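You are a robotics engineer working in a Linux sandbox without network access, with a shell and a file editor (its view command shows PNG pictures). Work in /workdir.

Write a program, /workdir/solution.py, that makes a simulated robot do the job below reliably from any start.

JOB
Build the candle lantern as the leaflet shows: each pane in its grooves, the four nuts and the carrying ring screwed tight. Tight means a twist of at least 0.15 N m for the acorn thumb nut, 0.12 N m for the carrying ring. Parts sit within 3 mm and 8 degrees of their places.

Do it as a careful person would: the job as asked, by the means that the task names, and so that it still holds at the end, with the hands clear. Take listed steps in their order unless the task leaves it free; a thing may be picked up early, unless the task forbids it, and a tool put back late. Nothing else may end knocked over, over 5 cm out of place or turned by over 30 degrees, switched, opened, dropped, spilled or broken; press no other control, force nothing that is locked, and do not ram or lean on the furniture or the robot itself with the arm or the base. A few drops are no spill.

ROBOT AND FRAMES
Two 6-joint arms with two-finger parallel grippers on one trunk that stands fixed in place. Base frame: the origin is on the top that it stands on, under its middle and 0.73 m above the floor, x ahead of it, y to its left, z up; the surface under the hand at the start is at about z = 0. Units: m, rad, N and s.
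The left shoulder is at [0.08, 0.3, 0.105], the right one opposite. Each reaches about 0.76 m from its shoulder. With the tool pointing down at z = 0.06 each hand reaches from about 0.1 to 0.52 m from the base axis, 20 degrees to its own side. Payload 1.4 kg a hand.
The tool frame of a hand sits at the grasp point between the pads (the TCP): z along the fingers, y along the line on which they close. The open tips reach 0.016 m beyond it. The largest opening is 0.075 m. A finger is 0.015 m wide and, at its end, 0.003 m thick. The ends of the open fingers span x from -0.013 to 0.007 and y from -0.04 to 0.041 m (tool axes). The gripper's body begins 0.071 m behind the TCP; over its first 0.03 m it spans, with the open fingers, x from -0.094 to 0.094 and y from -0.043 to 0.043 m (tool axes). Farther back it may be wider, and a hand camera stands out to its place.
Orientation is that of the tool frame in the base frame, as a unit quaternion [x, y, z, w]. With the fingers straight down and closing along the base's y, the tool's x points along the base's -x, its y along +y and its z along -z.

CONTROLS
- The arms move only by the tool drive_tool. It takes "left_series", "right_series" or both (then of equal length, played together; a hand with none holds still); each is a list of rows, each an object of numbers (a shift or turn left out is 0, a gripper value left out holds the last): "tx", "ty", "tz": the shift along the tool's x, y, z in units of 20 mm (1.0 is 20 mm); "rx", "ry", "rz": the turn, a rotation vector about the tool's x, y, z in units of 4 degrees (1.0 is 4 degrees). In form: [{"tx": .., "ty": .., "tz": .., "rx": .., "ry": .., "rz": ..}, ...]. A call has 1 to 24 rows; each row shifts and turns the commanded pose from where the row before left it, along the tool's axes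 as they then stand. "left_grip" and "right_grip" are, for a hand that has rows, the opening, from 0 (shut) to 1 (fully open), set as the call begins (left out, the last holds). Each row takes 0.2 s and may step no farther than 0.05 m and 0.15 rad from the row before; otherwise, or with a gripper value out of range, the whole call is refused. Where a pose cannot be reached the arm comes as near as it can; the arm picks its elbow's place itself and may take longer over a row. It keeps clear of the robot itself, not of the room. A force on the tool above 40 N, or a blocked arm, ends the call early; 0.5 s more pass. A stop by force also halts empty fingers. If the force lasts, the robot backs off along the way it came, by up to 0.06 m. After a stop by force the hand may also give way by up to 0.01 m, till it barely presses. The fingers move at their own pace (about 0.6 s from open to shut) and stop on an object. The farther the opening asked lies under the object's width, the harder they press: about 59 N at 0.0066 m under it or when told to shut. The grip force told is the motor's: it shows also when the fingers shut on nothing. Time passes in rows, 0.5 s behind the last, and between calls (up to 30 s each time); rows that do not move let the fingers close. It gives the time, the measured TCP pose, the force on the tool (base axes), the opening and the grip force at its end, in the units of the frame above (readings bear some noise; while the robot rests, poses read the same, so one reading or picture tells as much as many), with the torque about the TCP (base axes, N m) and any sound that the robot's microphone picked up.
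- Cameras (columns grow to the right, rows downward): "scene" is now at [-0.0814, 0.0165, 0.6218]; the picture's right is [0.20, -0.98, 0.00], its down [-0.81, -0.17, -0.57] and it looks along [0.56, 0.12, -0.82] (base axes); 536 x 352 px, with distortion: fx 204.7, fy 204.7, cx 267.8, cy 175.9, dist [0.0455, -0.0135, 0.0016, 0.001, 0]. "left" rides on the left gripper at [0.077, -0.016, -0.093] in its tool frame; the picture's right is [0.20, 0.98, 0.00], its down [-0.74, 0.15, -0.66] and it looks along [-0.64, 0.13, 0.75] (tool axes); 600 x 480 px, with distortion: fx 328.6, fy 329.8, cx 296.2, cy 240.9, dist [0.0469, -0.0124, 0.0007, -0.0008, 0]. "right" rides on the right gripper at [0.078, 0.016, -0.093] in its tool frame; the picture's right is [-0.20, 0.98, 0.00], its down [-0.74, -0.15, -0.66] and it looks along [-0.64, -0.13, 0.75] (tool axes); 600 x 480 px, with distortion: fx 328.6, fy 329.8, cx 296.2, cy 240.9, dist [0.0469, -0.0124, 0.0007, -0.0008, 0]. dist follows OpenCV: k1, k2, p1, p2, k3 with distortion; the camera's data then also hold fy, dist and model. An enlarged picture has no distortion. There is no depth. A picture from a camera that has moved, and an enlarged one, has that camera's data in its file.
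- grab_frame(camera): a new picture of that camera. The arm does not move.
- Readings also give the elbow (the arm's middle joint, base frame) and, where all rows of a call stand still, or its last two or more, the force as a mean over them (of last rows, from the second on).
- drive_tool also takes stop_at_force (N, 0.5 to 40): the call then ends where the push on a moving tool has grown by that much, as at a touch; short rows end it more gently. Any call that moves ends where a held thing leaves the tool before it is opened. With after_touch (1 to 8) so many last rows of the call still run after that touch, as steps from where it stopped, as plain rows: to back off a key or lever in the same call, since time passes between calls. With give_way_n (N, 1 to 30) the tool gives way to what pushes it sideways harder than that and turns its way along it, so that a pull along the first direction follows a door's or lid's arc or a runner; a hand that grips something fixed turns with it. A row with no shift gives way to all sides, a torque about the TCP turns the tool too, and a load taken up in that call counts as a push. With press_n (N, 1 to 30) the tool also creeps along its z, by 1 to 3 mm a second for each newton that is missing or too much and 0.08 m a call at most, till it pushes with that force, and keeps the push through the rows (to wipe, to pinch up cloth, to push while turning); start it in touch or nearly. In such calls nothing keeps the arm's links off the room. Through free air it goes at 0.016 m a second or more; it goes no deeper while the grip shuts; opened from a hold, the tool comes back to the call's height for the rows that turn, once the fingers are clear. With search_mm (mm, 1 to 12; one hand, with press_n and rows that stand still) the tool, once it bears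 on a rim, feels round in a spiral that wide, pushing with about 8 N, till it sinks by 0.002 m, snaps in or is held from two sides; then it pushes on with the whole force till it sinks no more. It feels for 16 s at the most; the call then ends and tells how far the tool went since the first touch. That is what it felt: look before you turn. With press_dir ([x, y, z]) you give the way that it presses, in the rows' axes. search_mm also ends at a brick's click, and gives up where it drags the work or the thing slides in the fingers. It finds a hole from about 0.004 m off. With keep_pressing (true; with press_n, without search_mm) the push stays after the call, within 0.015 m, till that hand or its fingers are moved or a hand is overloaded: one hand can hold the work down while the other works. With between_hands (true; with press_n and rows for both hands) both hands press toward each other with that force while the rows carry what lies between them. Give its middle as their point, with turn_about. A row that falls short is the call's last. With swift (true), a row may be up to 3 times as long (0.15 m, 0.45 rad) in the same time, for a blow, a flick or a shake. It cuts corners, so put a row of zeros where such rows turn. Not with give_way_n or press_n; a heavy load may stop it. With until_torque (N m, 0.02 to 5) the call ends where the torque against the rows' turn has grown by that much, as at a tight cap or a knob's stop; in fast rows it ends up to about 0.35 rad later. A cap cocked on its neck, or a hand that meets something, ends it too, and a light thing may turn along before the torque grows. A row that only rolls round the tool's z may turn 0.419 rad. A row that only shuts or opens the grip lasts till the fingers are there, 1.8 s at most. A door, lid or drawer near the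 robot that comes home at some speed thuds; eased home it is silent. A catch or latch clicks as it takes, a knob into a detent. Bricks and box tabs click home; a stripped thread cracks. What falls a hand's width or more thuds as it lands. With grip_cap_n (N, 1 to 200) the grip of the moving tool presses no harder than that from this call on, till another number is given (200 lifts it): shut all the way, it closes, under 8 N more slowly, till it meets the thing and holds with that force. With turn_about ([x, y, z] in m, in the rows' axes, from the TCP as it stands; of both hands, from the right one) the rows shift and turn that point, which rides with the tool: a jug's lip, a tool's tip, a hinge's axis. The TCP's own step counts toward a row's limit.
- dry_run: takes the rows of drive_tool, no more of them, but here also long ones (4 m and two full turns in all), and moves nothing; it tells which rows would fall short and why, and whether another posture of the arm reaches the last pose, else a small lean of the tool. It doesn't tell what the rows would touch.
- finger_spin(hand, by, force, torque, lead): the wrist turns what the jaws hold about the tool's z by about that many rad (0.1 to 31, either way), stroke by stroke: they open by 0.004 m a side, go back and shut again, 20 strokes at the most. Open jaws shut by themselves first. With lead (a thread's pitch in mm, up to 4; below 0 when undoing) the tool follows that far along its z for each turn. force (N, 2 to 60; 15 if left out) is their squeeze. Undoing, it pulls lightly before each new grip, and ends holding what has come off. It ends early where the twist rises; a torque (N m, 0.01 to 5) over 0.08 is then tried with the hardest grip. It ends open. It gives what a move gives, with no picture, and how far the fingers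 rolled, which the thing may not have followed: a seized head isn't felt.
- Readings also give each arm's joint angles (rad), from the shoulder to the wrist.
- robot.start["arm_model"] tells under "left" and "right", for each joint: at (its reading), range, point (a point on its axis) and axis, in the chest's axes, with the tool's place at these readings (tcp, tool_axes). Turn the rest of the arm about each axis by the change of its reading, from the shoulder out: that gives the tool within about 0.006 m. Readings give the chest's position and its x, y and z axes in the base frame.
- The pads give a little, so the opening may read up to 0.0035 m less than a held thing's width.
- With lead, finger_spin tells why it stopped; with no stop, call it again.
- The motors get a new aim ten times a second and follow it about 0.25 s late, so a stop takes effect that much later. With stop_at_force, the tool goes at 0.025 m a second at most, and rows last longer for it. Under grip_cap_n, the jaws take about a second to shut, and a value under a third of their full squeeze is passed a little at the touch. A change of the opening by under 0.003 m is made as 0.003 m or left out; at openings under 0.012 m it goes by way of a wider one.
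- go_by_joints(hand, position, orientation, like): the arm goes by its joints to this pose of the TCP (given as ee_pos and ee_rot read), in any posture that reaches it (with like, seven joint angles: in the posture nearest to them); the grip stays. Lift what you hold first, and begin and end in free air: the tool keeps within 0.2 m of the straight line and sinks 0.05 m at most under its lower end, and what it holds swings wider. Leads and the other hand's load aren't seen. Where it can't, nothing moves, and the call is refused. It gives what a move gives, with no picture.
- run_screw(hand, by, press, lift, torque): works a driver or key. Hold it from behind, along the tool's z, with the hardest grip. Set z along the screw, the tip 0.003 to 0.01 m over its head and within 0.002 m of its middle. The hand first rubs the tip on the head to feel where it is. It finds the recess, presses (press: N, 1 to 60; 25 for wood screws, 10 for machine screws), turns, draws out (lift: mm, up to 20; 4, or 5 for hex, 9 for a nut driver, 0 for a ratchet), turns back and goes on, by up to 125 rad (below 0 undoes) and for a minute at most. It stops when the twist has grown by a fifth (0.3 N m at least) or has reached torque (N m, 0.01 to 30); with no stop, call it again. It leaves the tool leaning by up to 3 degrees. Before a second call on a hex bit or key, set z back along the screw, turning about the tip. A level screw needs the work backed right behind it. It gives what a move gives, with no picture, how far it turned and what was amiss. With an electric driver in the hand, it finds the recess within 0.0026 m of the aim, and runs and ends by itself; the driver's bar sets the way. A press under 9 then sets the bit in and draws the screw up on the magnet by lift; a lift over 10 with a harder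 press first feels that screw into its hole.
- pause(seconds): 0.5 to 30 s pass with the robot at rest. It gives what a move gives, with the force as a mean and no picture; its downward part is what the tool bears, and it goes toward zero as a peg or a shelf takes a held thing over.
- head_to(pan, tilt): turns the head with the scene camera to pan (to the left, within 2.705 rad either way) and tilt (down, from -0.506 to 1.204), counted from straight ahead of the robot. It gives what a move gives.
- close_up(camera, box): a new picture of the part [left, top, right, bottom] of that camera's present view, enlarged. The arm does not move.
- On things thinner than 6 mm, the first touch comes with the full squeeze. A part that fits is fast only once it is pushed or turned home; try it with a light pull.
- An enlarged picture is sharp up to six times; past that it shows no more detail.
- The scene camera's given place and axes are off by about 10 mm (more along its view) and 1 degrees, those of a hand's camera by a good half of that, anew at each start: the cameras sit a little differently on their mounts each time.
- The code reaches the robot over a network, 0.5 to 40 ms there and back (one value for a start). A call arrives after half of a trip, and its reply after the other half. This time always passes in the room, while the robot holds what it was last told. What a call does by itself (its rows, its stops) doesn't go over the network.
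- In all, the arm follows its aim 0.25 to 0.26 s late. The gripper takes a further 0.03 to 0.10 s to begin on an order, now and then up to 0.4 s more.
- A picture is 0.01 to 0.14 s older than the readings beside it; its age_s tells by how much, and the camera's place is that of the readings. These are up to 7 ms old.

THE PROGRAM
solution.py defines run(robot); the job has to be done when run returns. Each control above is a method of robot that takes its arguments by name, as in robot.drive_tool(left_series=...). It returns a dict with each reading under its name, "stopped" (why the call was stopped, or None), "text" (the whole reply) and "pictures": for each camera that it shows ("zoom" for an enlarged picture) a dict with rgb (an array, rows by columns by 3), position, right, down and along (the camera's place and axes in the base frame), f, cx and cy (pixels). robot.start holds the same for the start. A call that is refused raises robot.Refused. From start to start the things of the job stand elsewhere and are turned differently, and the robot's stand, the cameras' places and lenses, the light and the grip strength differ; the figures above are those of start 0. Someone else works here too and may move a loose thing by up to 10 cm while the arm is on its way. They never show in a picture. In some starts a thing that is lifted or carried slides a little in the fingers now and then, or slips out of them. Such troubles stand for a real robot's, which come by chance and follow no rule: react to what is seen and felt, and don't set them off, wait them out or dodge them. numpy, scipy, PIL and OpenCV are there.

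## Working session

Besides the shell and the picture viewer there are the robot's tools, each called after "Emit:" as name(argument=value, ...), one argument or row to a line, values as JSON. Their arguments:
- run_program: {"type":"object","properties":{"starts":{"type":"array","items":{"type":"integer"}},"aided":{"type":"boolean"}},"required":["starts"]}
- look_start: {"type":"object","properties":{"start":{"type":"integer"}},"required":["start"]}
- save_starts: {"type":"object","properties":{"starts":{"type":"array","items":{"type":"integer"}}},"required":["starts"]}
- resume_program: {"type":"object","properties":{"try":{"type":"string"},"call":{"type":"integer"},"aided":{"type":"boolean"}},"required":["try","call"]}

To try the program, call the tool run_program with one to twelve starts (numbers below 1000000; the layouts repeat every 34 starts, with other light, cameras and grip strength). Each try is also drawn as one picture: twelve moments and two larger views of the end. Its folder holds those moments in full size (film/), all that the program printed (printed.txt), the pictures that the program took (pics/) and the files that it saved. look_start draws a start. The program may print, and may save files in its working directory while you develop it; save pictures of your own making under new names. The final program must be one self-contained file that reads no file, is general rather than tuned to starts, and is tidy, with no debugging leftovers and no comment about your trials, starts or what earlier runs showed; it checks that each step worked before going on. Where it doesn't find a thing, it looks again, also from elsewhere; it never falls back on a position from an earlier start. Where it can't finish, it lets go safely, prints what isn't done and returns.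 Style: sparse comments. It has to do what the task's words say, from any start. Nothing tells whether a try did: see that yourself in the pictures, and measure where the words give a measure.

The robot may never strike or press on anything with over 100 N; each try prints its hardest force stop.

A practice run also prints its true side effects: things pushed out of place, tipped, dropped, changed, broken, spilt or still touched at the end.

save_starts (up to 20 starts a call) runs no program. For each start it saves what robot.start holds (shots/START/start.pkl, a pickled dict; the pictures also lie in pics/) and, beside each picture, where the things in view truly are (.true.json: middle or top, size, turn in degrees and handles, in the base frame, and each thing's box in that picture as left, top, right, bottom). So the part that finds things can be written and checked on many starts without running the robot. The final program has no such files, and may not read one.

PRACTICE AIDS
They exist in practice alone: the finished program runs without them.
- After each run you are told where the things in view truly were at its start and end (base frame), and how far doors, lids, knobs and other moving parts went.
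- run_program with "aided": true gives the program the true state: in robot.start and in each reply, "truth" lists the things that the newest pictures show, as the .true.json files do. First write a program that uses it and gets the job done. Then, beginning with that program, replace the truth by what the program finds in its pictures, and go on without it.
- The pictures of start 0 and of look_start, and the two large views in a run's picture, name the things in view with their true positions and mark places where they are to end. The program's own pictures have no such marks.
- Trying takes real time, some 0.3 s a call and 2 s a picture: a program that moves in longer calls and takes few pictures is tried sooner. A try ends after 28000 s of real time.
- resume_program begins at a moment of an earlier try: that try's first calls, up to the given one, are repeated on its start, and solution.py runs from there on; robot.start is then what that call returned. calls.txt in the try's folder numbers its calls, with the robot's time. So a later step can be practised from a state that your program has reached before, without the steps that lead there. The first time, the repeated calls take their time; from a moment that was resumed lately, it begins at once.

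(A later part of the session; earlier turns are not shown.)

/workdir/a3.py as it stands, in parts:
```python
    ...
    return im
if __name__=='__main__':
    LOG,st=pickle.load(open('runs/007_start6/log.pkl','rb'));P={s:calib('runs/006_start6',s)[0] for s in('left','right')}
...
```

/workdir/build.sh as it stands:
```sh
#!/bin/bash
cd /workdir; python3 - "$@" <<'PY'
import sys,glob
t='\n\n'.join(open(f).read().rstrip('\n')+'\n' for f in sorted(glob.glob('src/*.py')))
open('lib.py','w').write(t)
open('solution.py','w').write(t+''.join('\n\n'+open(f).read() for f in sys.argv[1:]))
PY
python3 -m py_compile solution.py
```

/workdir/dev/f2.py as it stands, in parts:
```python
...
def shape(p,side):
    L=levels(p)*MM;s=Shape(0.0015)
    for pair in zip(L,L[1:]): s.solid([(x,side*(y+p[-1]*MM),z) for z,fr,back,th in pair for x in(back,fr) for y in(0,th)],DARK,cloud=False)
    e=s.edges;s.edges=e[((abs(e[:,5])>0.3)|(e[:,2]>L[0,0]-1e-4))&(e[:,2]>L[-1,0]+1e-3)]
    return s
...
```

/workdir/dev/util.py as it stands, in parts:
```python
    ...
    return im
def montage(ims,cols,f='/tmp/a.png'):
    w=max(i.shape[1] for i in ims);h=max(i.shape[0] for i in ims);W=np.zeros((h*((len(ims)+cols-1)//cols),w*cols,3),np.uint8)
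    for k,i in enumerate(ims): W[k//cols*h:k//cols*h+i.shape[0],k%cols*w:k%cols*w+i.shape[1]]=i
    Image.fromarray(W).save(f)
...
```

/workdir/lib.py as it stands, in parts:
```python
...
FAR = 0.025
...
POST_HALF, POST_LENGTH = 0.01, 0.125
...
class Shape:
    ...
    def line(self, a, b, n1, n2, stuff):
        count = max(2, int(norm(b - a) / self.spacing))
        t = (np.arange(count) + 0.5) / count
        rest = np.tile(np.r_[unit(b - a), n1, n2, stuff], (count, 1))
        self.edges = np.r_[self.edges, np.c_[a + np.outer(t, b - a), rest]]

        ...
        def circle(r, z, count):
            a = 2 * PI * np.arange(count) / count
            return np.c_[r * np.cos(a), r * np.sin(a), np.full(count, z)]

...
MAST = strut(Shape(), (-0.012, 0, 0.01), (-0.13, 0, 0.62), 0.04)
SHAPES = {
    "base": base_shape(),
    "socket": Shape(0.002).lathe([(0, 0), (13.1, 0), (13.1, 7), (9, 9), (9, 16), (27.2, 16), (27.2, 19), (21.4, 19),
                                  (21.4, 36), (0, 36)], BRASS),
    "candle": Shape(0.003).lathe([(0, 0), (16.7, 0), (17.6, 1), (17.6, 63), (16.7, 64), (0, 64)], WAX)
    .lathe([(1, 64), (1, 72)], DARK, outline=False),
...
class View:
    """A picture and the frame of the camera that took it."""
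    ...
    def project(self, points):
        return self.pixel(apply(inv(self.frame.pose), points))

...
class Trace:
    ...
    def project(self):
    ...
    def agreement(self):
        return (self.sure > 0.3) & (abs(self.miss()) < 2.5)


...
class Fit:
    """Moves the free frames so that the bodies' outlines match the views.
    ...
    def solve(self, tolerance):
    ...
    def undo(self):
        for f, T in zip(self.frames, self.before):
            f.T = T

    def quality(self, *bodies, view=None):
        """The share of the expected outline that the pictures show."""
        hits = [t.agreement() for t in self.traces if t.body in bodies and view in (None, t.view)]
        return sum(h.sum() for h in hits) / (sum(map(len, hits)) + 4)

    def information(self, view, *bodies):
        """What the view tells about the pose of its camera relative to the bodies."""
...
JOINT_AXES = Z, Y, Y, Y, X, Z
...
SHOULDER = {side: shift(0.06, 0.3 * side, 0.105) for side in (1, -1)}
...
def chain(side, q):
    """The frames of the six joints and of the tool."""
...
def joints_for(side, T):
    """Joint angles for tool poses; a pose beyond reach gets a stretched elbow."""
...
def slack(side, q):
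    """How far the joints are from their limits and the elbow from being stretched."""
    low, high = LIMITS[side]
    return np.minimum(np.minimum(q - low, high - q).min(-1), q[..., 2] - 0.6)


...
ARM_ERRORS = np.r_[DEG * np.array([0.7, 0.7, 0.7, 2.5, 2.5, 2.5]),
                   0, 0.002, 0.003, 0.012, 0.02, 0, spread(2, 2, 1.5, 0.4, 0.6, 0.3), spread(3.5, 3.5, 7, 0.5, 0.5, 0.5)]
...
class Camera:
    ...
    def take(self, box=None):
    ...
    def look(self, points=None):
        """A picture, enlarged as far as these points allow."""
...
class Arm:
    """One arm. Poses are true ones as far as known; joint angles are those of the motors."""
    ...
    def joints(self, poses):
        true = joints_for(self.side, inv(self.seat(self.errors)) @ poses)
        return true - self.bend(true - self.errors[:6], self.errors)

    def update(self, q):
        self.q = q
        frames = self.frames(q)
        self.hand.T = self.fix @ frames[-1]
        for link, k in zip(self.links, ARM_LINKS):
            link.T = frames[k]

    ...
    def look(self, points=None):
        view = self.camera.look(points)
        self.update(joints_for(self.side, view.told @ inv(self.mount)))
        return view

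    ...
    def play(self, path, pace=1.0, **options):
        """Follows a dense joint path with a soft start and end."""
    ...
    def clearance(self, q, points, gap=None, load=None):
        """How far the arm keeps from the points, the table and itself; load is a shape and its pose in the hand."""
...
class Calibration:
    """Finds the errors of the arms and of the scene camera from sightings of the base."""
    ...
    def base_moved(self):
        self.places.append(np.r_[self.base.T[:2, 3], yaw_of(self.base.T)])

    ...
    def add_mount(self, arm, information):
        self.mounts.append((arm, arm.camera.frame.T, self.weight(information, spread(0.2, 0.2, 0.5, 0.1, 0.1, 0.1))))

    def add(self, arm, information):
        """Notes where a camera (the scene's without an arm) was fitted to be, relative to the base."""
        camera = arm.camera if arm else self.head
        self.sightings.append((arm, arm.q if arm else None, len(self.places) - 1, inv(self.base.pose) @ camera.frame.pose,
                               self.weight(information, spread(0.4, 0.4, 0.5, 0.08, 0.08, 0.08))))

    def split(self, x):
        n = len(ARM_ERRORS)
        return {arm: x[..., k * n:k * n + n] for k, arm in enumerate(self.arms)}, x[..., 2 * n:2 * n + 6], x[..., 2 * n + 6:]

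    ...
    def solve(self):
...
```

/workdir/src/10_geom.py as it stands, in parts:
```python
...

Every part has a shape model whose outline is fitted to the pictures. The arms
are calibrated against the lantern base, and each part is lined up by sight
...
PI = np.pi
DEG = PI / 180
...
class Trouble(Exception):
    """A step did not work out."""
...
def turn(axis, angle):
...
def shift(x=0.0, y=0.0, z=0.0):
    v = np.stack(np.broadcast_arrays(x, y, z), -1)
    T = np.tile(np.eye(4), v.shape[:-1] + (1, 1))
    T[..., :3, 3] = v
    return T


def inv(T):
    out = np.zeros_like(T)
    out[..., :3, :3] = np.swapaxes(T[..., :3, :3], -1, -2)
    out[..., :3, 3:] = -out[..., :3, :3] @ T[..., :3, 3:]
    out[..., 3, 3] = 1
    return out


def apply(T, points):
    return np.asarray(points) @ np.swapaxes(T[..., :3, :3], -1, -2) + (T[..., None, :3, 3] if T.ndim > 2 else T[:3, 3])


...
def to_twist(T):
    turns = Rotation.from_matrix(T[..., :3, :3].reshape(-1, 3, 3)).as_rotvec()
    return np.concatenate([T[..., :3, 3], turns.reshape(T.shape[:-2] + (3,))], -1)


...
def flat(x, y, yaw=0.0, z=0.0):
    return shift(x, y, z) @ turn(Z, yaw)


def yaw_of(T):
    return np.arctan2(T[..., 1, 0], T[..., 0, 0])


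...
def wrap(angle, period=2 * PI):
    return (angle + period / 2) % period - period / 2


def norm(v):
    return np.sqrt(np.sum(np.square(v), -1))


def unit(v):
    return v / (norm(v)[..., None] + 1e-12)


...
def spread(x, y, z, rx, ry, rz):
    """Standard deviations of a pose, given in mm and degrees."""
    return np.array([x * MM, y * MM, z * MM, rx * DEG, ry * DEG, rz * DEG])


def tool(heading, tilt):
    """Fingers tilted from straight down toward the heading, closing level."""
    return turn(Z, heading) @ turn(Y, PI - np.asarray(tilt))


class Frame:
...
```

```bash
cd /workdir; cat > src/60_bench.py <<'EOF'
# ------------------------------------------------------------ moving about

PARKED = np.array([2.2, 0.3, 1.2, 0.9, 0, 0])
LEVERS = np.array([0.5, 0.5, 0.45, 0.28, 0.2, 0.12])
WORKSPACE = np.array(list(itertools.product((-0.08, 0.66), (-0.62, 0.62), (0, 0.1))))


def above(T, height):
    return shift(z=height) @ T


def sampled(corners, step=0.012):
    """Joint angles along a path with these corners, and how far along it each lies."""
    length = np.r_[0, np.cumsum(norm(np.diff(corners, axis=0) * LEVERS) + 1e-9)]
    at = np.union1d(np.arange(0, length[-1], step), length)
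    return np.column_stack([np.interp(at, length, column) for column in np.transpose(corners)]), at


class Bench:
    """The robot and what it knows of the things around it."""

    def __init__(self, robot):
        self.robot = robot
        self.left, self.right = self.arms = Arm(robot, "left", 1), Arm(robot, "right", -1)
        self.head = Camera(robot, "scene", Frame("scene camera"))
        self.mast = Frame("mast", shape=MAST)
        self.things = []
        self.rng = np.random.default_rng(1)

    def other(self, arm):
        return self.right if arm is self.left else self.left

    def bodies(self):
        return self.things + [self.mast] + [b for arm in self.arms for b in arm.bodies + [arm.pedestal]]

    def obstacles(self, arm, ignore=(), with_other=True):
        other = self.other(arm)
        frames = [f for f in self.things if f not in ignore and f is not arm.load] + [self.mast, other.pedestal]
        return np.vstack([apply(f.pose, f.shape.cloud) for f in frames + (other.bodies if with_other else [])])

    def route(self, arm, goal, gap):
        points = self.obstacles(arm)
        load = arm.load and (arm.load.shape, inv(arm.hand.pose) @ arm.load.pose)
        first, last = np.minimum(arm.clearance(np.array([arm.q, goal]), points, gap, load), FAR)
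        count = 400
        share = np.sort(self.rng.uniform(-0.2, 1.2, (count, 2, 1)).clip(0, 1), 1)
        size = self.rng.uniform(0.1, 1, (count, 1, 1))
        detour = size * ([0, -0.5, -0.5, 0.3, 0, 0] + 0.35 * self.rng.normal(size=(count, 1, 6)))
        vias = arm.q + share * (goal - arm.q) + detour * self.rng.uniform(0.6, 1.4, (count, 2, 6))
        vias = vias[(slack(arm.side, vias) > 0.03).all(1)]
        paths = [np.array([arm.q, goal])] + sorted((np.r_[[arm.q], v, [goal]] for v in vias), key=lambda p: sampled(p, 9)[1][-1])
        for corners in paths:
            path, at = sampled(corners)
            needed = np.min([0.7 * first + 0.12 * at, 0.7 * last + 0.12 * (at[-1] - at), 0.019 + 0 * at], 0) - 0.001
            if all((arm.clearance(path[k], points, gap, load) > needed[k]).all() for k in (slice(0, None, 6), slice(None))):
                return path
        return None

    def travel(self, arm, goal, gap=None):
        """Goes to these joint angles on a path that keeps clear of everything."""
        if norm((goal - arm.q) * LEVERS) < 0.002 and gap is None:
            return
        arm.fix = np.eye(4)
        arm.update(arm.q)
        width = max(arm.gap, gap or 0)
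        path = self.route(arm, goal, width)
        if path is None and not self.is_parked(self.other(arm)) and not self.other(arm).load:
            self.park(self.other(arm))
            path = self.route(arm, goal, width)
        if path is None:
            raise Trouble(f"the {arm.name} arm finds no free way")
        arm.lag = np.zeros(6)
        stopped = arm.play(path[1:], 0.7 if arm.load else 1.0, gap=gap)
        if stopped:
            raise Trouble(f"the {arm.name} arm was stopped on its way: {stopped}")

    @staticmethod
    def parking(arm):
        return PARKED * [arm.side, 1, 1, 1, 1, 1]

    def is_parked(self, arm):
        return abs(arm.q - self.parking(arm)).max() < 0.1

    def park(self, arm):
        if not self.is_parked(arm):
            self.travel(arm, self.parking(arm))

    def clear_the_view(self):
        """Leaves the start pose upward, before anything is known of the table."""
        for arm in self.arms:
            start = arm.hand.pose
            t = np.linspace(0, 1, 21)[1:]
            rising = above(start, 0.11 * t) @ turn(Y, -30 * DEG * np.clip(1.15 * t - 0.15, 0, 1))
            arm.play(np.r_[arm.joints(rising), sampled([arm.joints(rising[-1]), self.parking(arm)])[0]])
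        self.robot.head_to(pan=0.0, tilt=1.05)
        self.head.frame.T = self.head.take().told

    def panorama(self, focal=600):
        """The table as the scene camera sees it, joined from enlarged pictures."""
        whole = self.head.whole
        uv = np.clip(whole.project(WORKSPACE), 0, whole.size)
        low, high, tile = uv.min(0), uv.max(0), whole.size * whole.f[0] / focal * 1.1
        counts = np.ceil((high - low - 6) / (tile - 6)).astype(int)
        first = np.floor((low - whole.centre) / whole.f * focal)
        size = np.ceil((high - low) / whole.f * focal).astype(int)
        rgb = np.zeros((size[1], size[0], 3), np.uint8)
        for corner in itertools.product(*map(np.linspace, low, high - tile, counts)):
            view = self.head.take(np.r_[corner, corner + tile])
            scale = focal / view.f[0]
            matrix = np.c_[scale * np.eye(2), -scale * view.centre - first]
            cv2.warpAffine(view.rgb, matrix, size, rgb, cv2.INTER_LINEAR, cv2.BORDER_TRANSPARENT)
        axes = dict(zip(("right", "down", "along", "position"), view.told[:3].T))
        return View(dict(rgb=rgb, f=focal, cx=-first[0], cy=-first[1], **axes), self.head.frame)

    def vantages(self, arm, point, distances, count=2500):
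        """Joint angles at which the hand camera sees the point past the fingertips."""
        offset = point - SHOULDER[arm.side][:3, 3]
        heading = np.arctan2(offset[1], offset[0]) + self.rng.uniform(-1.5, 1.5, count)
        poses = tool(heading, self.rng.uniform(-0.2, 1.7, count)) @ turn(Z, self.rng.uniform(-0.9, 0.9, count))
        camera = poses @ arm.camera.frame.T
        ray = camera[:, :3, :3] @ unit(np.array([0, -0.33, 1]))
        poses[:, :3, 3] = point - ray * self.rng.uniform(*distances, (count, 1)) - camera[:, :3, 3]
        q = arm.joints(poses)
        return q[slack(arm.side, q) > 0.08]

    def find_mount(self, arm, view):
        fit = Fit([view], [arm.fingers], {arm.camera.frame: ARM_ERRORS[18:] * 1.3})
        if fit.quality(*arm.fingers) < 0.6:
            fit.undo()
            return False
        self.calibration.add_mount(arm, fit.information(view, *arm.fingers))
        return True

    def sight_base(self, arm, doubt):
        """Fits a picture of the base and adds it to the calibration."""
        points = apply(self.base.pose, self.base.shape.corners)
        view = arm.look(points) if arm else self.head.look(points)
        if arm:
            free = {arm.hand: doubt * spread(3, 3, 3, 0.8, 0.8, 0.8)}
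        else:
            free = {self.head.frame: spread(6, 6, 12, 0.8, 0.8, 0.8)}
        fit = Fit([view], [[self.base]], free, self.bodies())
        good = fit.quality(self.base) > 0.55
        log("sight", arm and arm.name, fit.quality(self.base), fit.x, fit=fit, keep=not good)
        if good:
            self.calibration.add(arm, fit.information(view, self.base))
        fit.undo()
        self.misses = self.calibration.solve()
        return good

    def calibrate(self, arm, wanted=8):
        q = self.vantages(arm, apply(self.base.pose, [0, 0, 0.05]), (0.24, 0.36))
        hands = arm.frames(q)[-1]
        eyes = (hands @ arm.camera.frame.T)[:, :3, 3]
        q = q[(eyes[:, 2] > 0.17) & (hands[:, 2, 3] > 0.19) & (hands[:, 0, 3] < 0.5)]
        q = q[arm.clearance(q, self.obstacles(arm) + [0, 0, 0.015]) > 0.022]
        chosen, seen = [q[np.argmin(norm(q - np.median(q, 0)))]], 0
        while len(chosen) < wanted + 3:
            chosen.append(q[np.argmax(cdist(q * [1.5, 1.3, 1, 1, 1.2, 0.7], np.multiply(chosen, [1.5, 1.3, 1, 1, 1.2, 0.7])).min(1))])
        spare, chosen = chosen[wanted:], chosen[:wanted]
        while seen < wanted and chosen:
            k = np.argmin(norm((np.array(chosen) - arm.q) * LEVERS)) if seen else 0
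            self.travel(arm, chosen.pop(k))
            if self.sight_base(arm, (4, 2.5, 2, 1.5)[min(seen, 3)]):
                seen += 1
            elif spare:
                chosen.append(spare.pop())
        if seen < 5:
            raise Trouble(f"the {arm.name} camera does not see the base")
EOF
cat > dev/log.py <<'EOF'
import pickle, time, sys
np.set_printoptions(precision=2, suppress=True, linewidth=220)
T0 = time.time(); NLOG = [0]; ROBOT = [None]
def mmdeg(x): return np.r_[x[:3] * 1000, x[3:] / DEG]
def overlay(fit, view):
    im = (255 * (view.rgb / 255) ** 0.7).astype(np.uint8)
    for t in fit.traces:
        if t.view is view:
            for p, a in zip(t.uv, t.agreement()): cv2.circle(im, tuple(np.round(p * 4).astype(int)), 3, (0, 255, 0) if a else (255, 0, 0), -1, cv2.LINE_AA, 2)
    return im
def log(*a, fit=None, views=None, keep=True):
    NLOG[0] += 1
    print(f"[{NLOG[0]} c{ROBOT[0].n if ROBOT[0] else 0} {time.time() - T0:.0f}s cpu{time.process_time():.0f}]", *[round(float(x), 3) if isinstance(x, (float, np.floating)) else x for x in a], flush=True)
    if fit is not None and keep:
        views = views or list(dict.fromkeys(t.view for t in fit.traces))
        if views:
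            ims = [overlay(fit, v) for v in views]; h = max(i.shape[0] for i in ims)
            cv2.imwrite(f"L{NLOG[0]:04d}_{a[0].replace(' ', '_')}.jpg", np.hstack([np.pad(i, ((0, h - i.shape[0]), (0, 0), (0, 0))) for i in ims])[..., ::-1])
class Spy:
    def __init__(s, robot): s.r = robot; s.n = 0; s.start = robot.start; s.Refused = robot.Refused; s.truth = robot.start.get("truth") or []; s.last = robot.start; ROBOT[0] = s
    def __getattr__(s, k):
        if k.startswith("__"): raise AttributeError(k)
        def call(**kw):
            r = getattr(s.r, k)(**kw); s.n += 1; s.last = r
            if r.get("truth") and r.get("pictures"): s.truth = r["truth"]
            if r.get("stopped") or "reach" in r["text"] or "sound" in r["text"].lower(): print("   !!", s.n, k, r.get("stopped"), [l for l in r["text"].split("\n") if "reach" in l or "sound" in l.lower()], flush=True)
            return r
        return call
KINDS = dict(base="base", socket="socket", candle="wax", post="post", pane="pane", roof="roof", nut="nut", ring="ring")
def kind_of(t): return [k for k, w in KINDS.items() if w in t["name"].split()][0]
def truth_pose(t):
    k = kind_of(t); x, y, z = t["centre"]; yaw = t.get("yaw", 0) * DEG
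    if k == "post": return flat(x, y, yaw + PI / 2, z) @ turn(Y, PI / 2) @ shift(z=-POST_LENGTH / 2)
    return flat(x, y, yaw, 0.006 if k == "pane" else 0)
EOF
cat > dev/r1.py <<'EOF'
def run(robot):
    robot = Spy(robot); b = Bench(robot)
    b.base = Frame("base", shape=SHAPES["base"]); b.calibration = Calibration(b.arms, b.head, b.base)
    for arm in b.arms: log("mount", b.find_mount(arm, arm.camera.whole), mmdeg(to_twist(inv(arm.mount) @ arm.camera.frame.T)))
    b.clear_the_view(); truth = robot.truth; log("parked", [a.q - b.parking(a) for a in b.arms])
    v = b.panorama(); cv2.imwrite("pano.png", v.rgb[..., ::-1]); log("pano", v.size, len(truth))
    D = dict(truth=truth, pano=dict(f=v.f[0], cx=v.centre[0], cy=v.centre[1], **dict(zip(("right", "down", "along", "position"), v.told[:3].T))), q=[a.q for a in b.arms])
    pickle.dump(D, open("pano.pkl", "wb"))
    for t in truth:
        if kind_of(t) == "base": b.base.T = truth_pose(t); b.things.append(b.base); B = b.base.T
        else: b.things.append(Frame(kind_of(t), truth_pose(t), shape=SHAPES[kind_of(t)]))
    b.calibration.places.clear(); b.calibration.base_moved()
    b.sight_base(None, 1)
    for arm in b.arms: b.calibrate(arm); b.park(arm)
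    log("misses", b.misses, "base", mmdeg(to_twist(B @ inv(B)))[:0], (b.base.T - B)[:2, 3] * 1000, wrap(yaw_of(b.base.T) - yaw_of(B)) / DEG, "head", mmdeg(b.calibration.head_error))
    for a in b.arms: print(a.errors[:6] / DEG, a.errors[6:12] / DEG, mmdeg(a.errors[12:18]), mmdeg(a.errors[18:]))
    D.update(head=b.head.frame.T, base=b.base.T, errors=[a.errors for a in b.arms]); pickle.dump(D, open("pano.pkl", "wb"))
EOF
./build.sh dev/log.py dev/r1.py
```

```text
(no output)
```

Emit:
run_program(
  starts=[3],
  aided=true,
)

```text
start 3: the program ran to its end; ended at 79 s after 50 calls; force stops 0; side effects: none; picture: runs/012_start3/film.png
truly, at the start (base frame, m): lantern base middle [0.268, -0.115, 0.079], turned 101.0 degrees; candle socket middle [0.211, 0.083, 0.018], turned -75.0 degrees; wax candle middle [0.526, 0.093, 0.032], turned -158.0 degrees; grooved corner post middle [0.427, 0.089, 0.01], turned -114.0 degrees; amber pane middle [0.361, -0.38, 0.067], turned -89.0 degrees; grooved corner post middle [0.273, 0.212, 0.01], turned -100.0 degrees; amber pane middle [0.408, -0.379, 0.067], turned -89.0 degrees; grooved corner post middle [0.42, 0.209, 0.01], turned -111.0 degrees; amber pane middle [0.445, -0.378, 0.067], turned -89.0 degrees; grooved corner post middle [0.464, 0.27, 0.01], turned -94.0 degrees; amber pane middle [0.487, -0.377, 0.067], turned -89.0 degrees; lantern roof middle [0.477, -0.042, 0.037], turned 177.0 degrees; acorn thumb nut middle [0.491, -0.205, 0.015], turned -61.0 degrees; acorn thumb nut middle [0.322, -0.486, 0.015], turned -166.0 degrees; acorn thumb nut middle [0.274, -0.255, 0.015], turned -172.0 degrees; acorn thumb nut middle [0.135, -0.159, 0.015], turned -147.0 degrees
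truly, at the end (base frame, m): lantern base middle [0.268, -0.115, 0.079], turned 101.0 degrees; candle socket middle [0.211, 0.083, 0.018], turned -75.0 degrees; wax candle middle [0.526, 0.093, 0.032], turned -158.0 degrees; grooved corner post middle [0.427, 0.089, 0.01], turned -114.0 degrees; amber pane middle [0.361, -0.38, 0.067], turned -89.0 degrees; grooved corner post middle [0.273, 0.212, 0.01], turned -100.0 degrees; amber pane middle [0.408, -0.379, 0.067], turned -89.0 degrees; grooved corner post middle [0.42, 0.209, 0.01], turned -111.0 degrees; amber pane middle [0.445, -0.378, 0.067], turned -89.0 degrees; grooved corner post middle [0.464, 0.27, 0.01], turned -94.0 degrees; amber pane middle [0.487, -0.377, 0.067], turned -89.0 degrees; lantern roof middle [0.477, -0.042, 0.037], turned 177.0 degrees; acorn thumb nut middle [0.491, -0.205, 0.015], turned -61.0 degrees; acorn thumb nut middle [0.322, -0.486, 0.015], turned -166.0 degrees; acorn thumb nut middle [0.274, -0.255, 0.015], turned -172.0 degrees; acorn thumb nut middle [0.135, -0.159, 0.015], turned -147.0 degrees
[1 c0 0s cpu0] mount True [ 3.35  4.43 -3.28  0.2   0.08  0.07]
[2 c0 0s cpu0] mount True [ -0.68   2.6  -13.03   0.64   0.27   0.61]
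[3 c5 11s cpu0] parked [array([-0., -0., -0.,  0., -0.,  0.]), array([ 0.  , -0.01,  0.01, -0.01, -0.  , -0.01])]
[4 c11 14s cpu1] pano [1362  647] 16
[5 c12 15s cpu1] sight None 0.912 [-0.4   0.04 -0.39  0.97  0.12 -0.91]
[6 c15 24s cpu1] sight left 0.811 [-0.53 -0.67  0.53 -0.11 -0.33  0.55]
[7 c17 27s cpu1] sight left 0.85 [-0.16  0.2  -0.07  0.16 -0.21 -0.07]
[8 c19 33s cpu1] sight left 0.896 [ 0.09  0.07  0.62 -0.2   0.4  -0.07]
[9 c21 36s cpu1] sight left 0.893 [ 0.3   0.22  0.27  0.2  -0.05 -0.01]
[10 c23 40s cpu1] sight left 0.846 [-0.26  0.02  0.04  0.12  0.52  0.08]
[11 c25 43s cpu1] sight left 0.863 [-0.05 -0.24  0.02 -0.07  0.48  0.16]
[12 c27 46s cpu2] sight left 0.817 [-0.03 -0.11  0.2   0.11 -0.01  0.04]
[13 c29 49s cpu2] sight left 0.811 [ 0.24  0.09  0.12  0.3   0.28 -0.15]
[14 c34 63s cpu2] sight right 0.95 [-0.06  1.15 -0.44 -0.46 -1.03  1.96]
[15 c36 66s cpu2] sight right 0.935 [ 0.33  0.04 -0.14  0.12  0.14  0.05]
[16 c38 70s cpu2] sight right 0.877 [-0.11 -0.03 -0.13  0.11 -0.2   0.12]
[17 c40 73s cpu2] sight right 0.927 [ 0.02 -0.09  0.03 -0.12  0.02  0.02]
[18 c42 77s cpu2] sight right 0.828 [-0.24 -0.08 -0.55 -0.79 -0.42  0.25]
[19 c44 81s cpu2] sight right 0.903 [ 2.03  1.22  0.14 -0.65  0.87 -1.51]
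[20 c46 86s cpu2] sight right 0.885 [-0.   -0.16  0.09  0.13  0.11 -0.09]
[21 c48 90s cpu2] sight right 0.908 [-0.14 -0.33 -0.18  0.53 -0.41 -0.19]
[22 c50 97s cpu3] misses [ 3.47  2.33  2.31  1.93  2.09  2.98  1.64  2.68  1.15  1.66  1.44  1.68  6.38 29.18  1.08  6.6   0.37  1.4   1.37] base [] [13.01  3.35] 0.556 head [-2.37 -9.37  1.28  0.82 -0.17 -1.19]
[ 0.95  0.91 -0.19 -1.18  1.27  1.11] [ 0.    0.   -0.    0.34  0.2   0.  ] [ 0.98  1.28 -0.2   0.58 -1.35  0.18] [ 3.41  3.98 -2.96 -0.06  0.14  0.02]
[ 0.1   0.06 -0.6  -3.27 -0.73  4.6 ] [ 0.    0.13  0.05 -0.85 -0.3   0.  ] [-1.9  -1.54  0.37 -0.01 -0.62  0.02] [ -0.09   2.38 -13.01   0.52  -0.06   0.59]
```

```bash
cd /workdir; sed -i 's/b.calibrate(arm); b.park(arm)/b.calibrate(arm, 16); b.park(arm)/' dev/r1.py; cat >> dev/r1.py <<'EOF'
    c = b.calibration; pickle.dump(dict(S=[(s[0].side if s[0] else 0,) + s[1:] for s in c.sightings], M=[(m[0].side,) + m[1:] for m in c.mounts], mount={a.side: a.mount for a in b.arms}, B=B, told=b.head.told), open("cal.pkl", "wb"))
EOF
sed -i 's/    print(f"\[{NLOG/    if a[0] not in QUIET or (fit is not None and keep): print(f"[{NLOG/; s/^T0 = time.time(); /QUIET = ["sight", "mount", "parked", "pano"]; T0 = time.time(); /' dev/log.py; ./build.sh dev/log.py dev/r1.py; cat runs/012_start3/calls.txt | cut -c1-150 | sed -n 36,46p
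```

```text
36 57.3 s close_up
37 60.1 s drive_tool
38 60.1 s close_up
39 61.9 s drive_tool
40 61.9 s close_up
41 64.8 s drive_tool
42 64.8 s close_up
43 66.4 s drive_tool
44 66.4 s close_up
45 70.1 s drive_tool
46 70.1 s close_up
```

Emit:
run_program(
  starts=[3,5,11,14],
  aided=true,
)

```text
start 3: the program ran to its end; ended at 106 s after 82 calls; force stops 0; side effects: none; picture: runs/013_start3/film.png
truly, at the start (base frame, m): lantern base middle [0.268, -0.115, 0.079], turned 101.0 degrees; candle socket middle [0.211, 0.083, 0.018], turned -75.0 degrees; wax candle middle [0.526, 0.093, 0.032], turned -158.0 degrees; grooved corner post middle [0.427, 0.089, 0.01], turned -114.0 degrees; amber pane middle [0.361, -0.38, 0.067], turned -89.0 degrees; grooved corner post middle [0.273, 0.212, 0.01], turned -100.0 degrees; amber pane middle [0.408, -0.379, 0.067], turned -89.0 degrees; grooved corner post middle [0.42, 0.209, 0.01], turned -111.0 degrees; amber pane middle [0.445, -0.378, 0.067], turned -89.0 degrees; grooved corner post middle [0.464, 0.27, 0.01], turned -94.0 degrees; amber pane middle [0.487, -0.377, 0.067], turned -89.0 degrees; lantern roof middle [0.477, -0.042, 0.037], turned 177.0 degrees; acorn thumb nut middle [0.491, -0.205, 0.015], turned -61.0 degrees; acorn thumb nut middle [0.322, -0.486, 0.015], turned -166.0 degrees; acorn thumb nut middle [0.274, -0.255, 0.015], turned -172.0 degrees; acorn thumb nut middle [0.135, -0.159, 0.015], turned -147.0 degrees
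truly, at the end (base frame, m): lantern base middle [0.268, -0.115, 0.079], turned 101.0 degrees; candle socket middle [0.211, 0.083, 0.018], turned -75.0 degrees; wax candle middle [0.526, 0.093, 0.032], turned -158.0 degrees; grooved corner post middle [0.427, 0.089, 0.01], turned -114.0 degrees; amber pane middle [0.361, -0.38, 0.067], turned -89.0 degrees; grooved corner post middle [0.273, 0.212, 0.01], turned -100.0 degrees; amber pane middle [0.408, -0.379, 0.067], turned -89.0 degrees; grooved corner post middle [0.42, 0.209, 0.01], turned -111.0 degrees; amber pane middle [0.445, -0.378, 0.067], turned -89.0 degrees; grooved corner post middle [0.464, 0.27, 0.01], turned -94.0 degrees; amber pane middle [0.487, -0.377, 0.067], turned -89.0 degrees; lantern roof middle [0.477, -0.042, 0.037], turned 177.0 degrees; acorn thumb nut middle [0.491, -0.205, 0.015], turned -61.0 degrees; acorn thumb nut middle [0.322, -0.486, 0.015], turned -166.0 degrees; acorn thumb nut middle [0.274, -0.255, 0.015], turned -172.0 degrees; acorn thumb nut middle [0.135, -0.159, 0.015], turned -147.0 degrees
[38 c82 136s cpu4] misses [ 4.54  2.36  2.71  1.03  3.57  2.09  0.91  1.28  1.37  2.41  1.69  1.4   1.43  1.47  2.78  1.76 20.47  2.6   2.56  5.26  3.08  1.24  2.31 26.34  3.96  3.22  1.97  0.98  2.6   3.14  1.07  9.68  0.34  1.26  3.38] base [] [12.19  3.42] 0.666 head [-1.89 -8.47  0.75  0.83 -0.22 -1.29]
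[ 0.65  0.84 -0.16 -1.09  0.94  0.73] [ 0.    0.04 -0.03  0.35  0.54  0.  ] [ 1.16  1.64 -0.33  0.51 -1.33  0.12] [ 3.47  4.1  -2.96  0.02  0.13  0.02]
[ 0.47 -0.05 -0.99 -3.42 -0.58  4.54] [ 0.    0.08  0.16 -0.41  1.23  0.  ] [-1.99 -1.85  0.84  0.09 -0.32  0.09] [  0.47   1.69 -12.87   0.12  -0.37   0.57]

start 5: the program ran to its end; ended at 111 s after 82 calls; force stops 0; side effects: none; picture: runs/013_start5/film.png
truly, at the start (base frame, m): lantern base middle [0.274, -0.102, 0.079], turned 18.0 degrees; candle socket middle [0.293, 0.079, 0.018], turned -14.0 degrees; wax candle middle [0.147, -0.021, 0.032], turned 78.0 degrees; grooved corner post middle [0.458, 0.148, 0.01], turned -102.0 degrees; amber pane middle [0.314, -0.369, 0.067], turned -76.0 degrees; grooved corner post middle [0.461, 0.208, 0.01], turned -98.0 degrees; amber pane middle [0.36, -0.358, 0.067], turned -76.0 degrees; grooved corner post middle [0.226, 0.239, 0.01], turned -70.0 degrees; amber pane middle [0.396, -0.349, 0.067], turned -76.0 degrees; grooved corner post middle [0.429, 0.314, 0.01], turned -95.0 degrees; amber pane middle [0.437, -0.339, 0.067], turned -76.0 degrees; lantern roof middle [0.45, -0.026, 0.037], turned -81.0 degrees; acorn thumb nut middle [0.173, 0.07, 0.015], turned 104.0 degrees; acorn thumb nut middle [0.49, -0.136, 0.015], turned 176.0 degrees; acorn thumb nut middle [0.195, -0.431, 0.015], turned 34.0 degrees; acorn thumb nut middle [0.231, -0.296, 0.015], turned 164.0 degrees
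truly, at the end (base frame, m): lantern base middle [0.274, -0.102, 0.079], turned 18.0 degrees; candle socket middle [0.293, 0.079, 0.018], turned -14.0 degrees; wax candle middle [0.147, -0.021, 0.032], turned 78.0 degrees; grooved corner post middle [0.458, 0.148, 0.01], turned -102.0 degrees; amber pane middle [0.314, -0.369, 0.067], turned -76.0 degrees; grooved corner post middle [0.461, 0.208, 0.01], turned -98.0 degrees; amber pane middle [0.36, -0.358, 0.067], turned -76.0 degrees; grooved corner post middle [0.226, 0.239, 0.01], turned -70.0 degrees; amber pane middle [0.396, -0.349, 0.067], turned -76.0 degrees; grooved corner post middle [0.429, 0.314, 0.01], turned -95.0 degrees; amber pane middle [0.437, -0.339, 0.067], turned -76.0 degrees; lantern roof middle [0.45, -0.026, 0.037], turned -81.0 degrees; acorn thumb nut middle [0.173, 0.07, 0.015], turned 104.0 degrees; acorn thumb nut middle [0.49, -0.136, 0.015], turned 176.0 degrees; acorn thumb nut middle [0.195, -0.431, 0.015], turned 34.0 degrees; acorn thumb nut middle [0.231, -0.296, 0.015], turned 164.0 degrees
[38 c82 136s cpu4] misses [1.54 2.44 4.16 2.07 2.14 1.96 0.95 1.73 2.19 2.74 2.27 2.33 1.75 1.33 2.58 1.47 2.92 5.52 5.98 0.65 1.87 1.77 1.73 2.18 1.9  3.35 1.28 2.68 0.67 1.62 2.73 1.81 0.12 2.93 2.76] base [] [-0.06  1.23] 0.764 head [ -0.5   -0.09 -12.12   0.34  -0.1   -0.07]
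[ 0.18 -0.08  0.14 -0.08  0.05 -0.73] [0.   0.04 0.09 0.42 0.78 0.  ] [ 0.24  1.17 -0.29  0.5  -0.91  0.03] [-2.91 -0.41  1.75  0.43  0.16 -0.01]
[-0.05 -0.29  0.24  0.27 -1.16  0.21] [ 0.    0.14 -0.07 -0.02 -0.07  0.  ] [-0.08 -1.22 -1.84 -0.37 -0.47 -0.01] [ 5.13 -2.45 -0.79  0.31 -0.59  0.05]

start 11: the program ran to its end; ended at 109 s after 82 calls; force stops 0; side effects: none; picture: runs/013_start11/film.png
truly, at the start (base frame, m): lantern base middle [0.392, -0.148, 0.079], turned 5.0 degrees; candle socket middle [0.29, 0.012, 0.018], turned 174.0 degrees; wax candle middle [0.176, 0.03, 0.032], turned -136.0 degrees; grooved corner post middle [0.428, 0.154, 0.01], turned -106.0 degrees; amber pane middle [0.166, -0.448, 0.067], turned -59.0 degrees; grooved corner post middle [0.247, 0.19, 0.01], turned -101.0 degrees; amber pane middle [0.207, -0.424, 0.067], turned -59.0 degrees; grooved corner post middle [0.361, 0.243, 0.01], turned -90.0 degrees; grooved corner post middle [0.429, 0.313, 0.01], turned -126.0 degrees; amber pane middle [0.274, -0.383, 0.067], turned -59.0 degrees; lantern roof middle [0.47, 0.022, 0.037], turned -9.0 degrees; acorn thumb nut middle [0.461, -0.387, 0.015], turned -39.0 degrees; acorn thumb nut middle [0.165, -0.197, 0.015], turned -52.0 degrees; acorn thumb nut middle [0.44, -0.295, 0.015], turned -114.0 degrees; acorn thumb nut middle [0.536, -0.298, 0.015], turned 80.0 degrees; carrying ring middle [0.238, -0.252, 0.029], turned -167.0 degrees
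truly, at the end (base frame, m): lantern base middle [0.392, -0.148, 0.079], turned 5.0 degrees; candle socket middle [0.29, 0.012, 0.018], turned 174.0 degrees; wax candle middle [0.176, 0.03, 0.032], turned -136.0 degrees; grooved corner post middle [0.428, 0.154, 0.01], turned -106.0 degrees; amber pane middle [0.166, -0.448, 0.067], turned -59.0 degrees; grooved corner post middle [0.247, 0.19, 0.01], turned -101.0 degrees; amber pane middle [0.207, -0.424, 0.067], turned -59.0 degrees; grooved corner post middle [0.361, 0.243, 0.01], turned -90.0 degrees; amber pane middle [0.238, -0.405, 0.067], turned -59.0 degrees; grooved corner post middle [0.429, 0.313, 0.01], turned -126.0 degrees; amber pane middle [0.274, -0.383, 0.067], turned -59.0 degrees; lantern roof middle [0.47, 0.022, 0.037], turned -9.0 degrees; acorn thumb nut middle [0.461, -0.387, 0.015], turned -39.0 degrees; acorn thumb nut middle [0.165, -0.197, 0.015], turned -52.0 degrees; acorn thumb nut middle [0.44, -0.295, 0.015], turned -114.0 degrees; acorn thumb nut middle [0.536, -0.298, 0.015], turned 80.0 degrees
[38 c82 136s cpu4] misses [2.32 2.23 5.09 7.36 2.73 2.59 2.5  1.44 1.72 2.25 1.56 2.74 1.16 3.56 2.8  2.17 4.27 2.11 1.61 4.02 1.17 1.91 1.8  2.84 1.26 1.1  2.48 3.63 2.58 2.24 2.87 1.66 0.41 1.85 1.61] base [] [-3.57 -3.84] -0.58 head [ 4.37  1.32 -8.86 -0.84 -0.02  0.58]
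[-0.2   0.05  0.06 -0.39  1.09  0.47] [0.   0.03 0.05 0.3  0.62 0.  ] [-0.29 -0.11  0.2   0.43 -0.56 -0.04] [-8.7  -1.65  2.57  0.05 -0.3  -0.3 ]
[-0.12 -0.2  -0.18  1.14  1.61  0.47] [ 0.    0.01  0.14  0.12 -0.33  0.  ] [ 0.54  0.59  0.54 -0.21 -0.12 -0.02] [-5.44  3.88  5.19 -0.51 -0.48  0.6 ]

start 14: the program ran to its end; ended at 104 s after 83 calls; force stops 0; side effects: none; picture: runs/013_start14/film.png
truly, at the start (base frame, m): lantern base middle [0.157, 0.059, 0.079], turned 175.0 degrees; candle socket middle [0.397, 0.154, 0.018], turned -73.0 degrees; wax candle middle [0.096, 0.173, 0.032], turned 48.0 degrees; grooved corner post middle [0.227, 0.157, 0.01], turned -89.0 degrees; amber pane middle [0.227, -0.388, 0.067], turned -77.0 degrees; grooved corner post middle [0.302, 0.268, 0.01], turned -92.0 degrees; amber pane middle [0.273, -0.378, 0.067], turned -77.0 degrees; grooved corner post middle [0.294, 0.316, 0.01], turned -88.0 degrees; amber pane middle [0.309, -0.37, 0.067], turned -77.0 degrees; grooved corner post middle [0.17, 0.398, 0.01], turned -126.0 degrees; amber pane middle [0.35, -0.361, 0.067], turned -77.0 degrees; lantern roof middle [0.326, -0.007, 0.037], turned 94.0 degrees; acorn thumb nut middle [0.444, -0.022, 0.015], turned -113.0 degrees; acorn thumb nut middle [0.219, -0.045, 0.015], turned -49.0 degrees; acorn thumb nut middle [0.346, -0.224, 0.015], turned 134.0 degrees; acorn thumb nut middle [0.134, -0.192, 0.015], turned -136.0 degrees
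truly, at the end (base frame, m): lantern base middle [0.157, 0.059, 0.079], turned 175.0 degrees; candle socket middle [0.397, 0.154, 0.018], turned -73.0 degrees; wax candle middle [0.096, 0.173, 0.032], turned 48.0 degrees; grooved corner post middle [0.227, 0.157, 0.01], turned -89.0 degrees; amber pane middle [0.227, -0.388, 0.067], turned -77.0 degrees; grooved corner post middle [0.302, 0.268, 0.01], turned -92.0 degrees; amber pane middle [0.273, -0.378, 0.067], turned -77.0 degrees; grooved corner post middle [0.294, 0.316, 0.01], turned -88.0 degrees; amber pane middle [0.309, -0.37, 0.067], turned -77.0 degrees; grooved corner post middle [0.17, 0.398, 0.01], turned -126.0 degrees; amber pane middle [0.35, -0.361, 0.067], turned -77.0 degrees; lantern roof middle [0.326, -0.007, 0.037], turned 94.0 degrees; acorn thumb nut middle [0.444, -0.022, 0.015], turned -113.0 degrees; acorn thumb nut middle [0.219, -0.045, 0.015], turned -49.0 degrees; acorn thumb nut middle [0.346, -0.224, 0.015], turned 134.0 degrees; acorn thumb nut middle [0.134, -0.192, 0.015], turned -136.0 degrees
[38 c83 137s cpu4] misses [4.65 1.89 1.25 1.63 1.96 2.69 2.53 1.32 3.72 1.97 4.65 2.41 5.73 4.09 2.12 2.47 7.98 7.25 2.8  4.41 2.55 1.73 1.51 0.64 1.09 2.4  2.85 2.69 3.75 3.04 3.11 7.01 0.51 1.96 2.96] base [] [-4.84  2.85] 1.354 head [ 4.2  -4.39 -7.31 -0.26 -0.99 -1.58]
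[ 1.16 -0.06  0.18  3.11 -0.51 -1.54] [ 0.    0.27  0.16  0.25 -0.02  0.  ] [ 2.78  1.03 -1.07  0.2  -0.45  0.21] [-2.9   0.5   5.   -0.28 -0.24  0.43]
[ 1.04  0.05  0.32 -1.03  0.97  1.73] [ 0.    0.07 -0.09  0.06  0.43  0.  ] [-3.1  -0.56 -1.05 -0.41 -1.16  0.19] [-3.48  7.49 -0.01 -0.53 -0.    0.28]
```

```bash
cd /workdir/dev; cat > c4.py <<'EOF'
from util import *
import matplotlib; matplotlib.use('Agg'); import matplotlib.pyplot as plt
MASS=[(1,0.9,(0,0,.13)),(2,0.9,(-.05,0,.13)),(3,.75,(0,0,.07)),(5,.7,(0.005,0,.07))]
def torque(sg,q):
    F=chain(sg,q);t=np.zeros(q.shape)
    for j,m,c in MASS:
        p=F[j][...,:3,:3]@np.array(c)+F[j][...,:3,3]
        for k in range(j+1): t[...,k]+=np.sum(np.cross(p-F[k][...,:3,3],[0,0,-9.8*m])*F[k][...,:3,JOINT_AXES[k]],-1)
    return t
if __name__=='__main__':
  fig,ax=plt.subplots(8,6,figsize=(20,15));r=0
  for s in(3,5,11,14):
    D=pickle.load(open(f'/workdir/runs/013_start{s}/cal.pkl','rb'))
    for sg in(1,-1):
        S=[x for x in D['S'] if x[0]==sg];q=np.array([x[1] for x in S]);M=[m[1] for m in D['M'] if m[0]==sg][0]
        d=(joints_for(sg,D['B']@np.array([x[3] for x in S])@inv(M))-q)/DEG;t=torque(sg,q);dr=np.sign(np.diff(q,axis=0,prepend=q[:1]))
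        for j in range(6): ax[r,j].scatter(t[:,j] if j else q[:,0],d[:,j],c=dr[:,j],cmap='coolwarm');ax[r,j].set_title(f'{s} {sg} J{j+1}',fontsize=8)
        r+=1
  plt.tight_layout();plt.savefig('/tmp/a.png',dpi=80)
EOF
python3 c4.py
```

```text
Traceback (most recent call last):
  File "/workdir/dev/c4.py", line 2, in <module>
    import matplotlib; matplotlib.use('Agg'); import matplotlib.pyplot as plt
    ^^^^^^^^^^^^^^^^^
ModuleNotFoundError: No module named 'matplotlib'
```

```bash
cd /workdir/dev; cat >> util.py <<'EOF'
def scatter(x,y,c=None,title='',w=260,h=150,yr=None):
    im=np.full((h,w,3),255,np.uint8);x=np.asarray(x,float);y=np.asarray(y,float)
    lo,hi=(y.min(),y.max()+1e-9) if yr is None else (np.median(y)-yr,np.median(y)+yr)
    if x.min()<0<x.max(): u=int(10-x.min()/np.ptp(x)*(w-20));cv2.line(im,(u,0),(u,h),(200,200,200))
    for i in range(len(x)): cv2.circle(im,(int(10+(x[i]-x.min())/(np.ptp(x)+1e-9)*(w-20)),int(h-8-(y[i]-lo)/(hi-lo)*(h-28))),3,(0,0,0) if c is None else (255,0,0) if c[i]>0 else (0,0,255),-1)
    cv2.putText(im,f'{title} x{x.min():.2f}..{x.max():.2f} y{lo:.1f}..{hi:.1f}',(2,12),0,0.38,(0,90,0));cv2.rectangle(im,(0,0),(w-1,h-1),(128,128,128));return im
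EOF
sed -i '/import matplotlib/d; s/  fig,ax=plt.subplots(8,6,figsize=(20,15));r=0/  ims=[];r=0/; s/ax\[r,j\].scatter(.*$/ims.append(scatter(t[:,j] if j else q[:,0],d[:,j],dr[:,j],f"{s} {sg} J{j+1}",yr=1.5))/; s/  plt.tight_layout.*/  montage(ims,6)/' c4.py; python3 c4.py && echo ok
```

```text
ok
```

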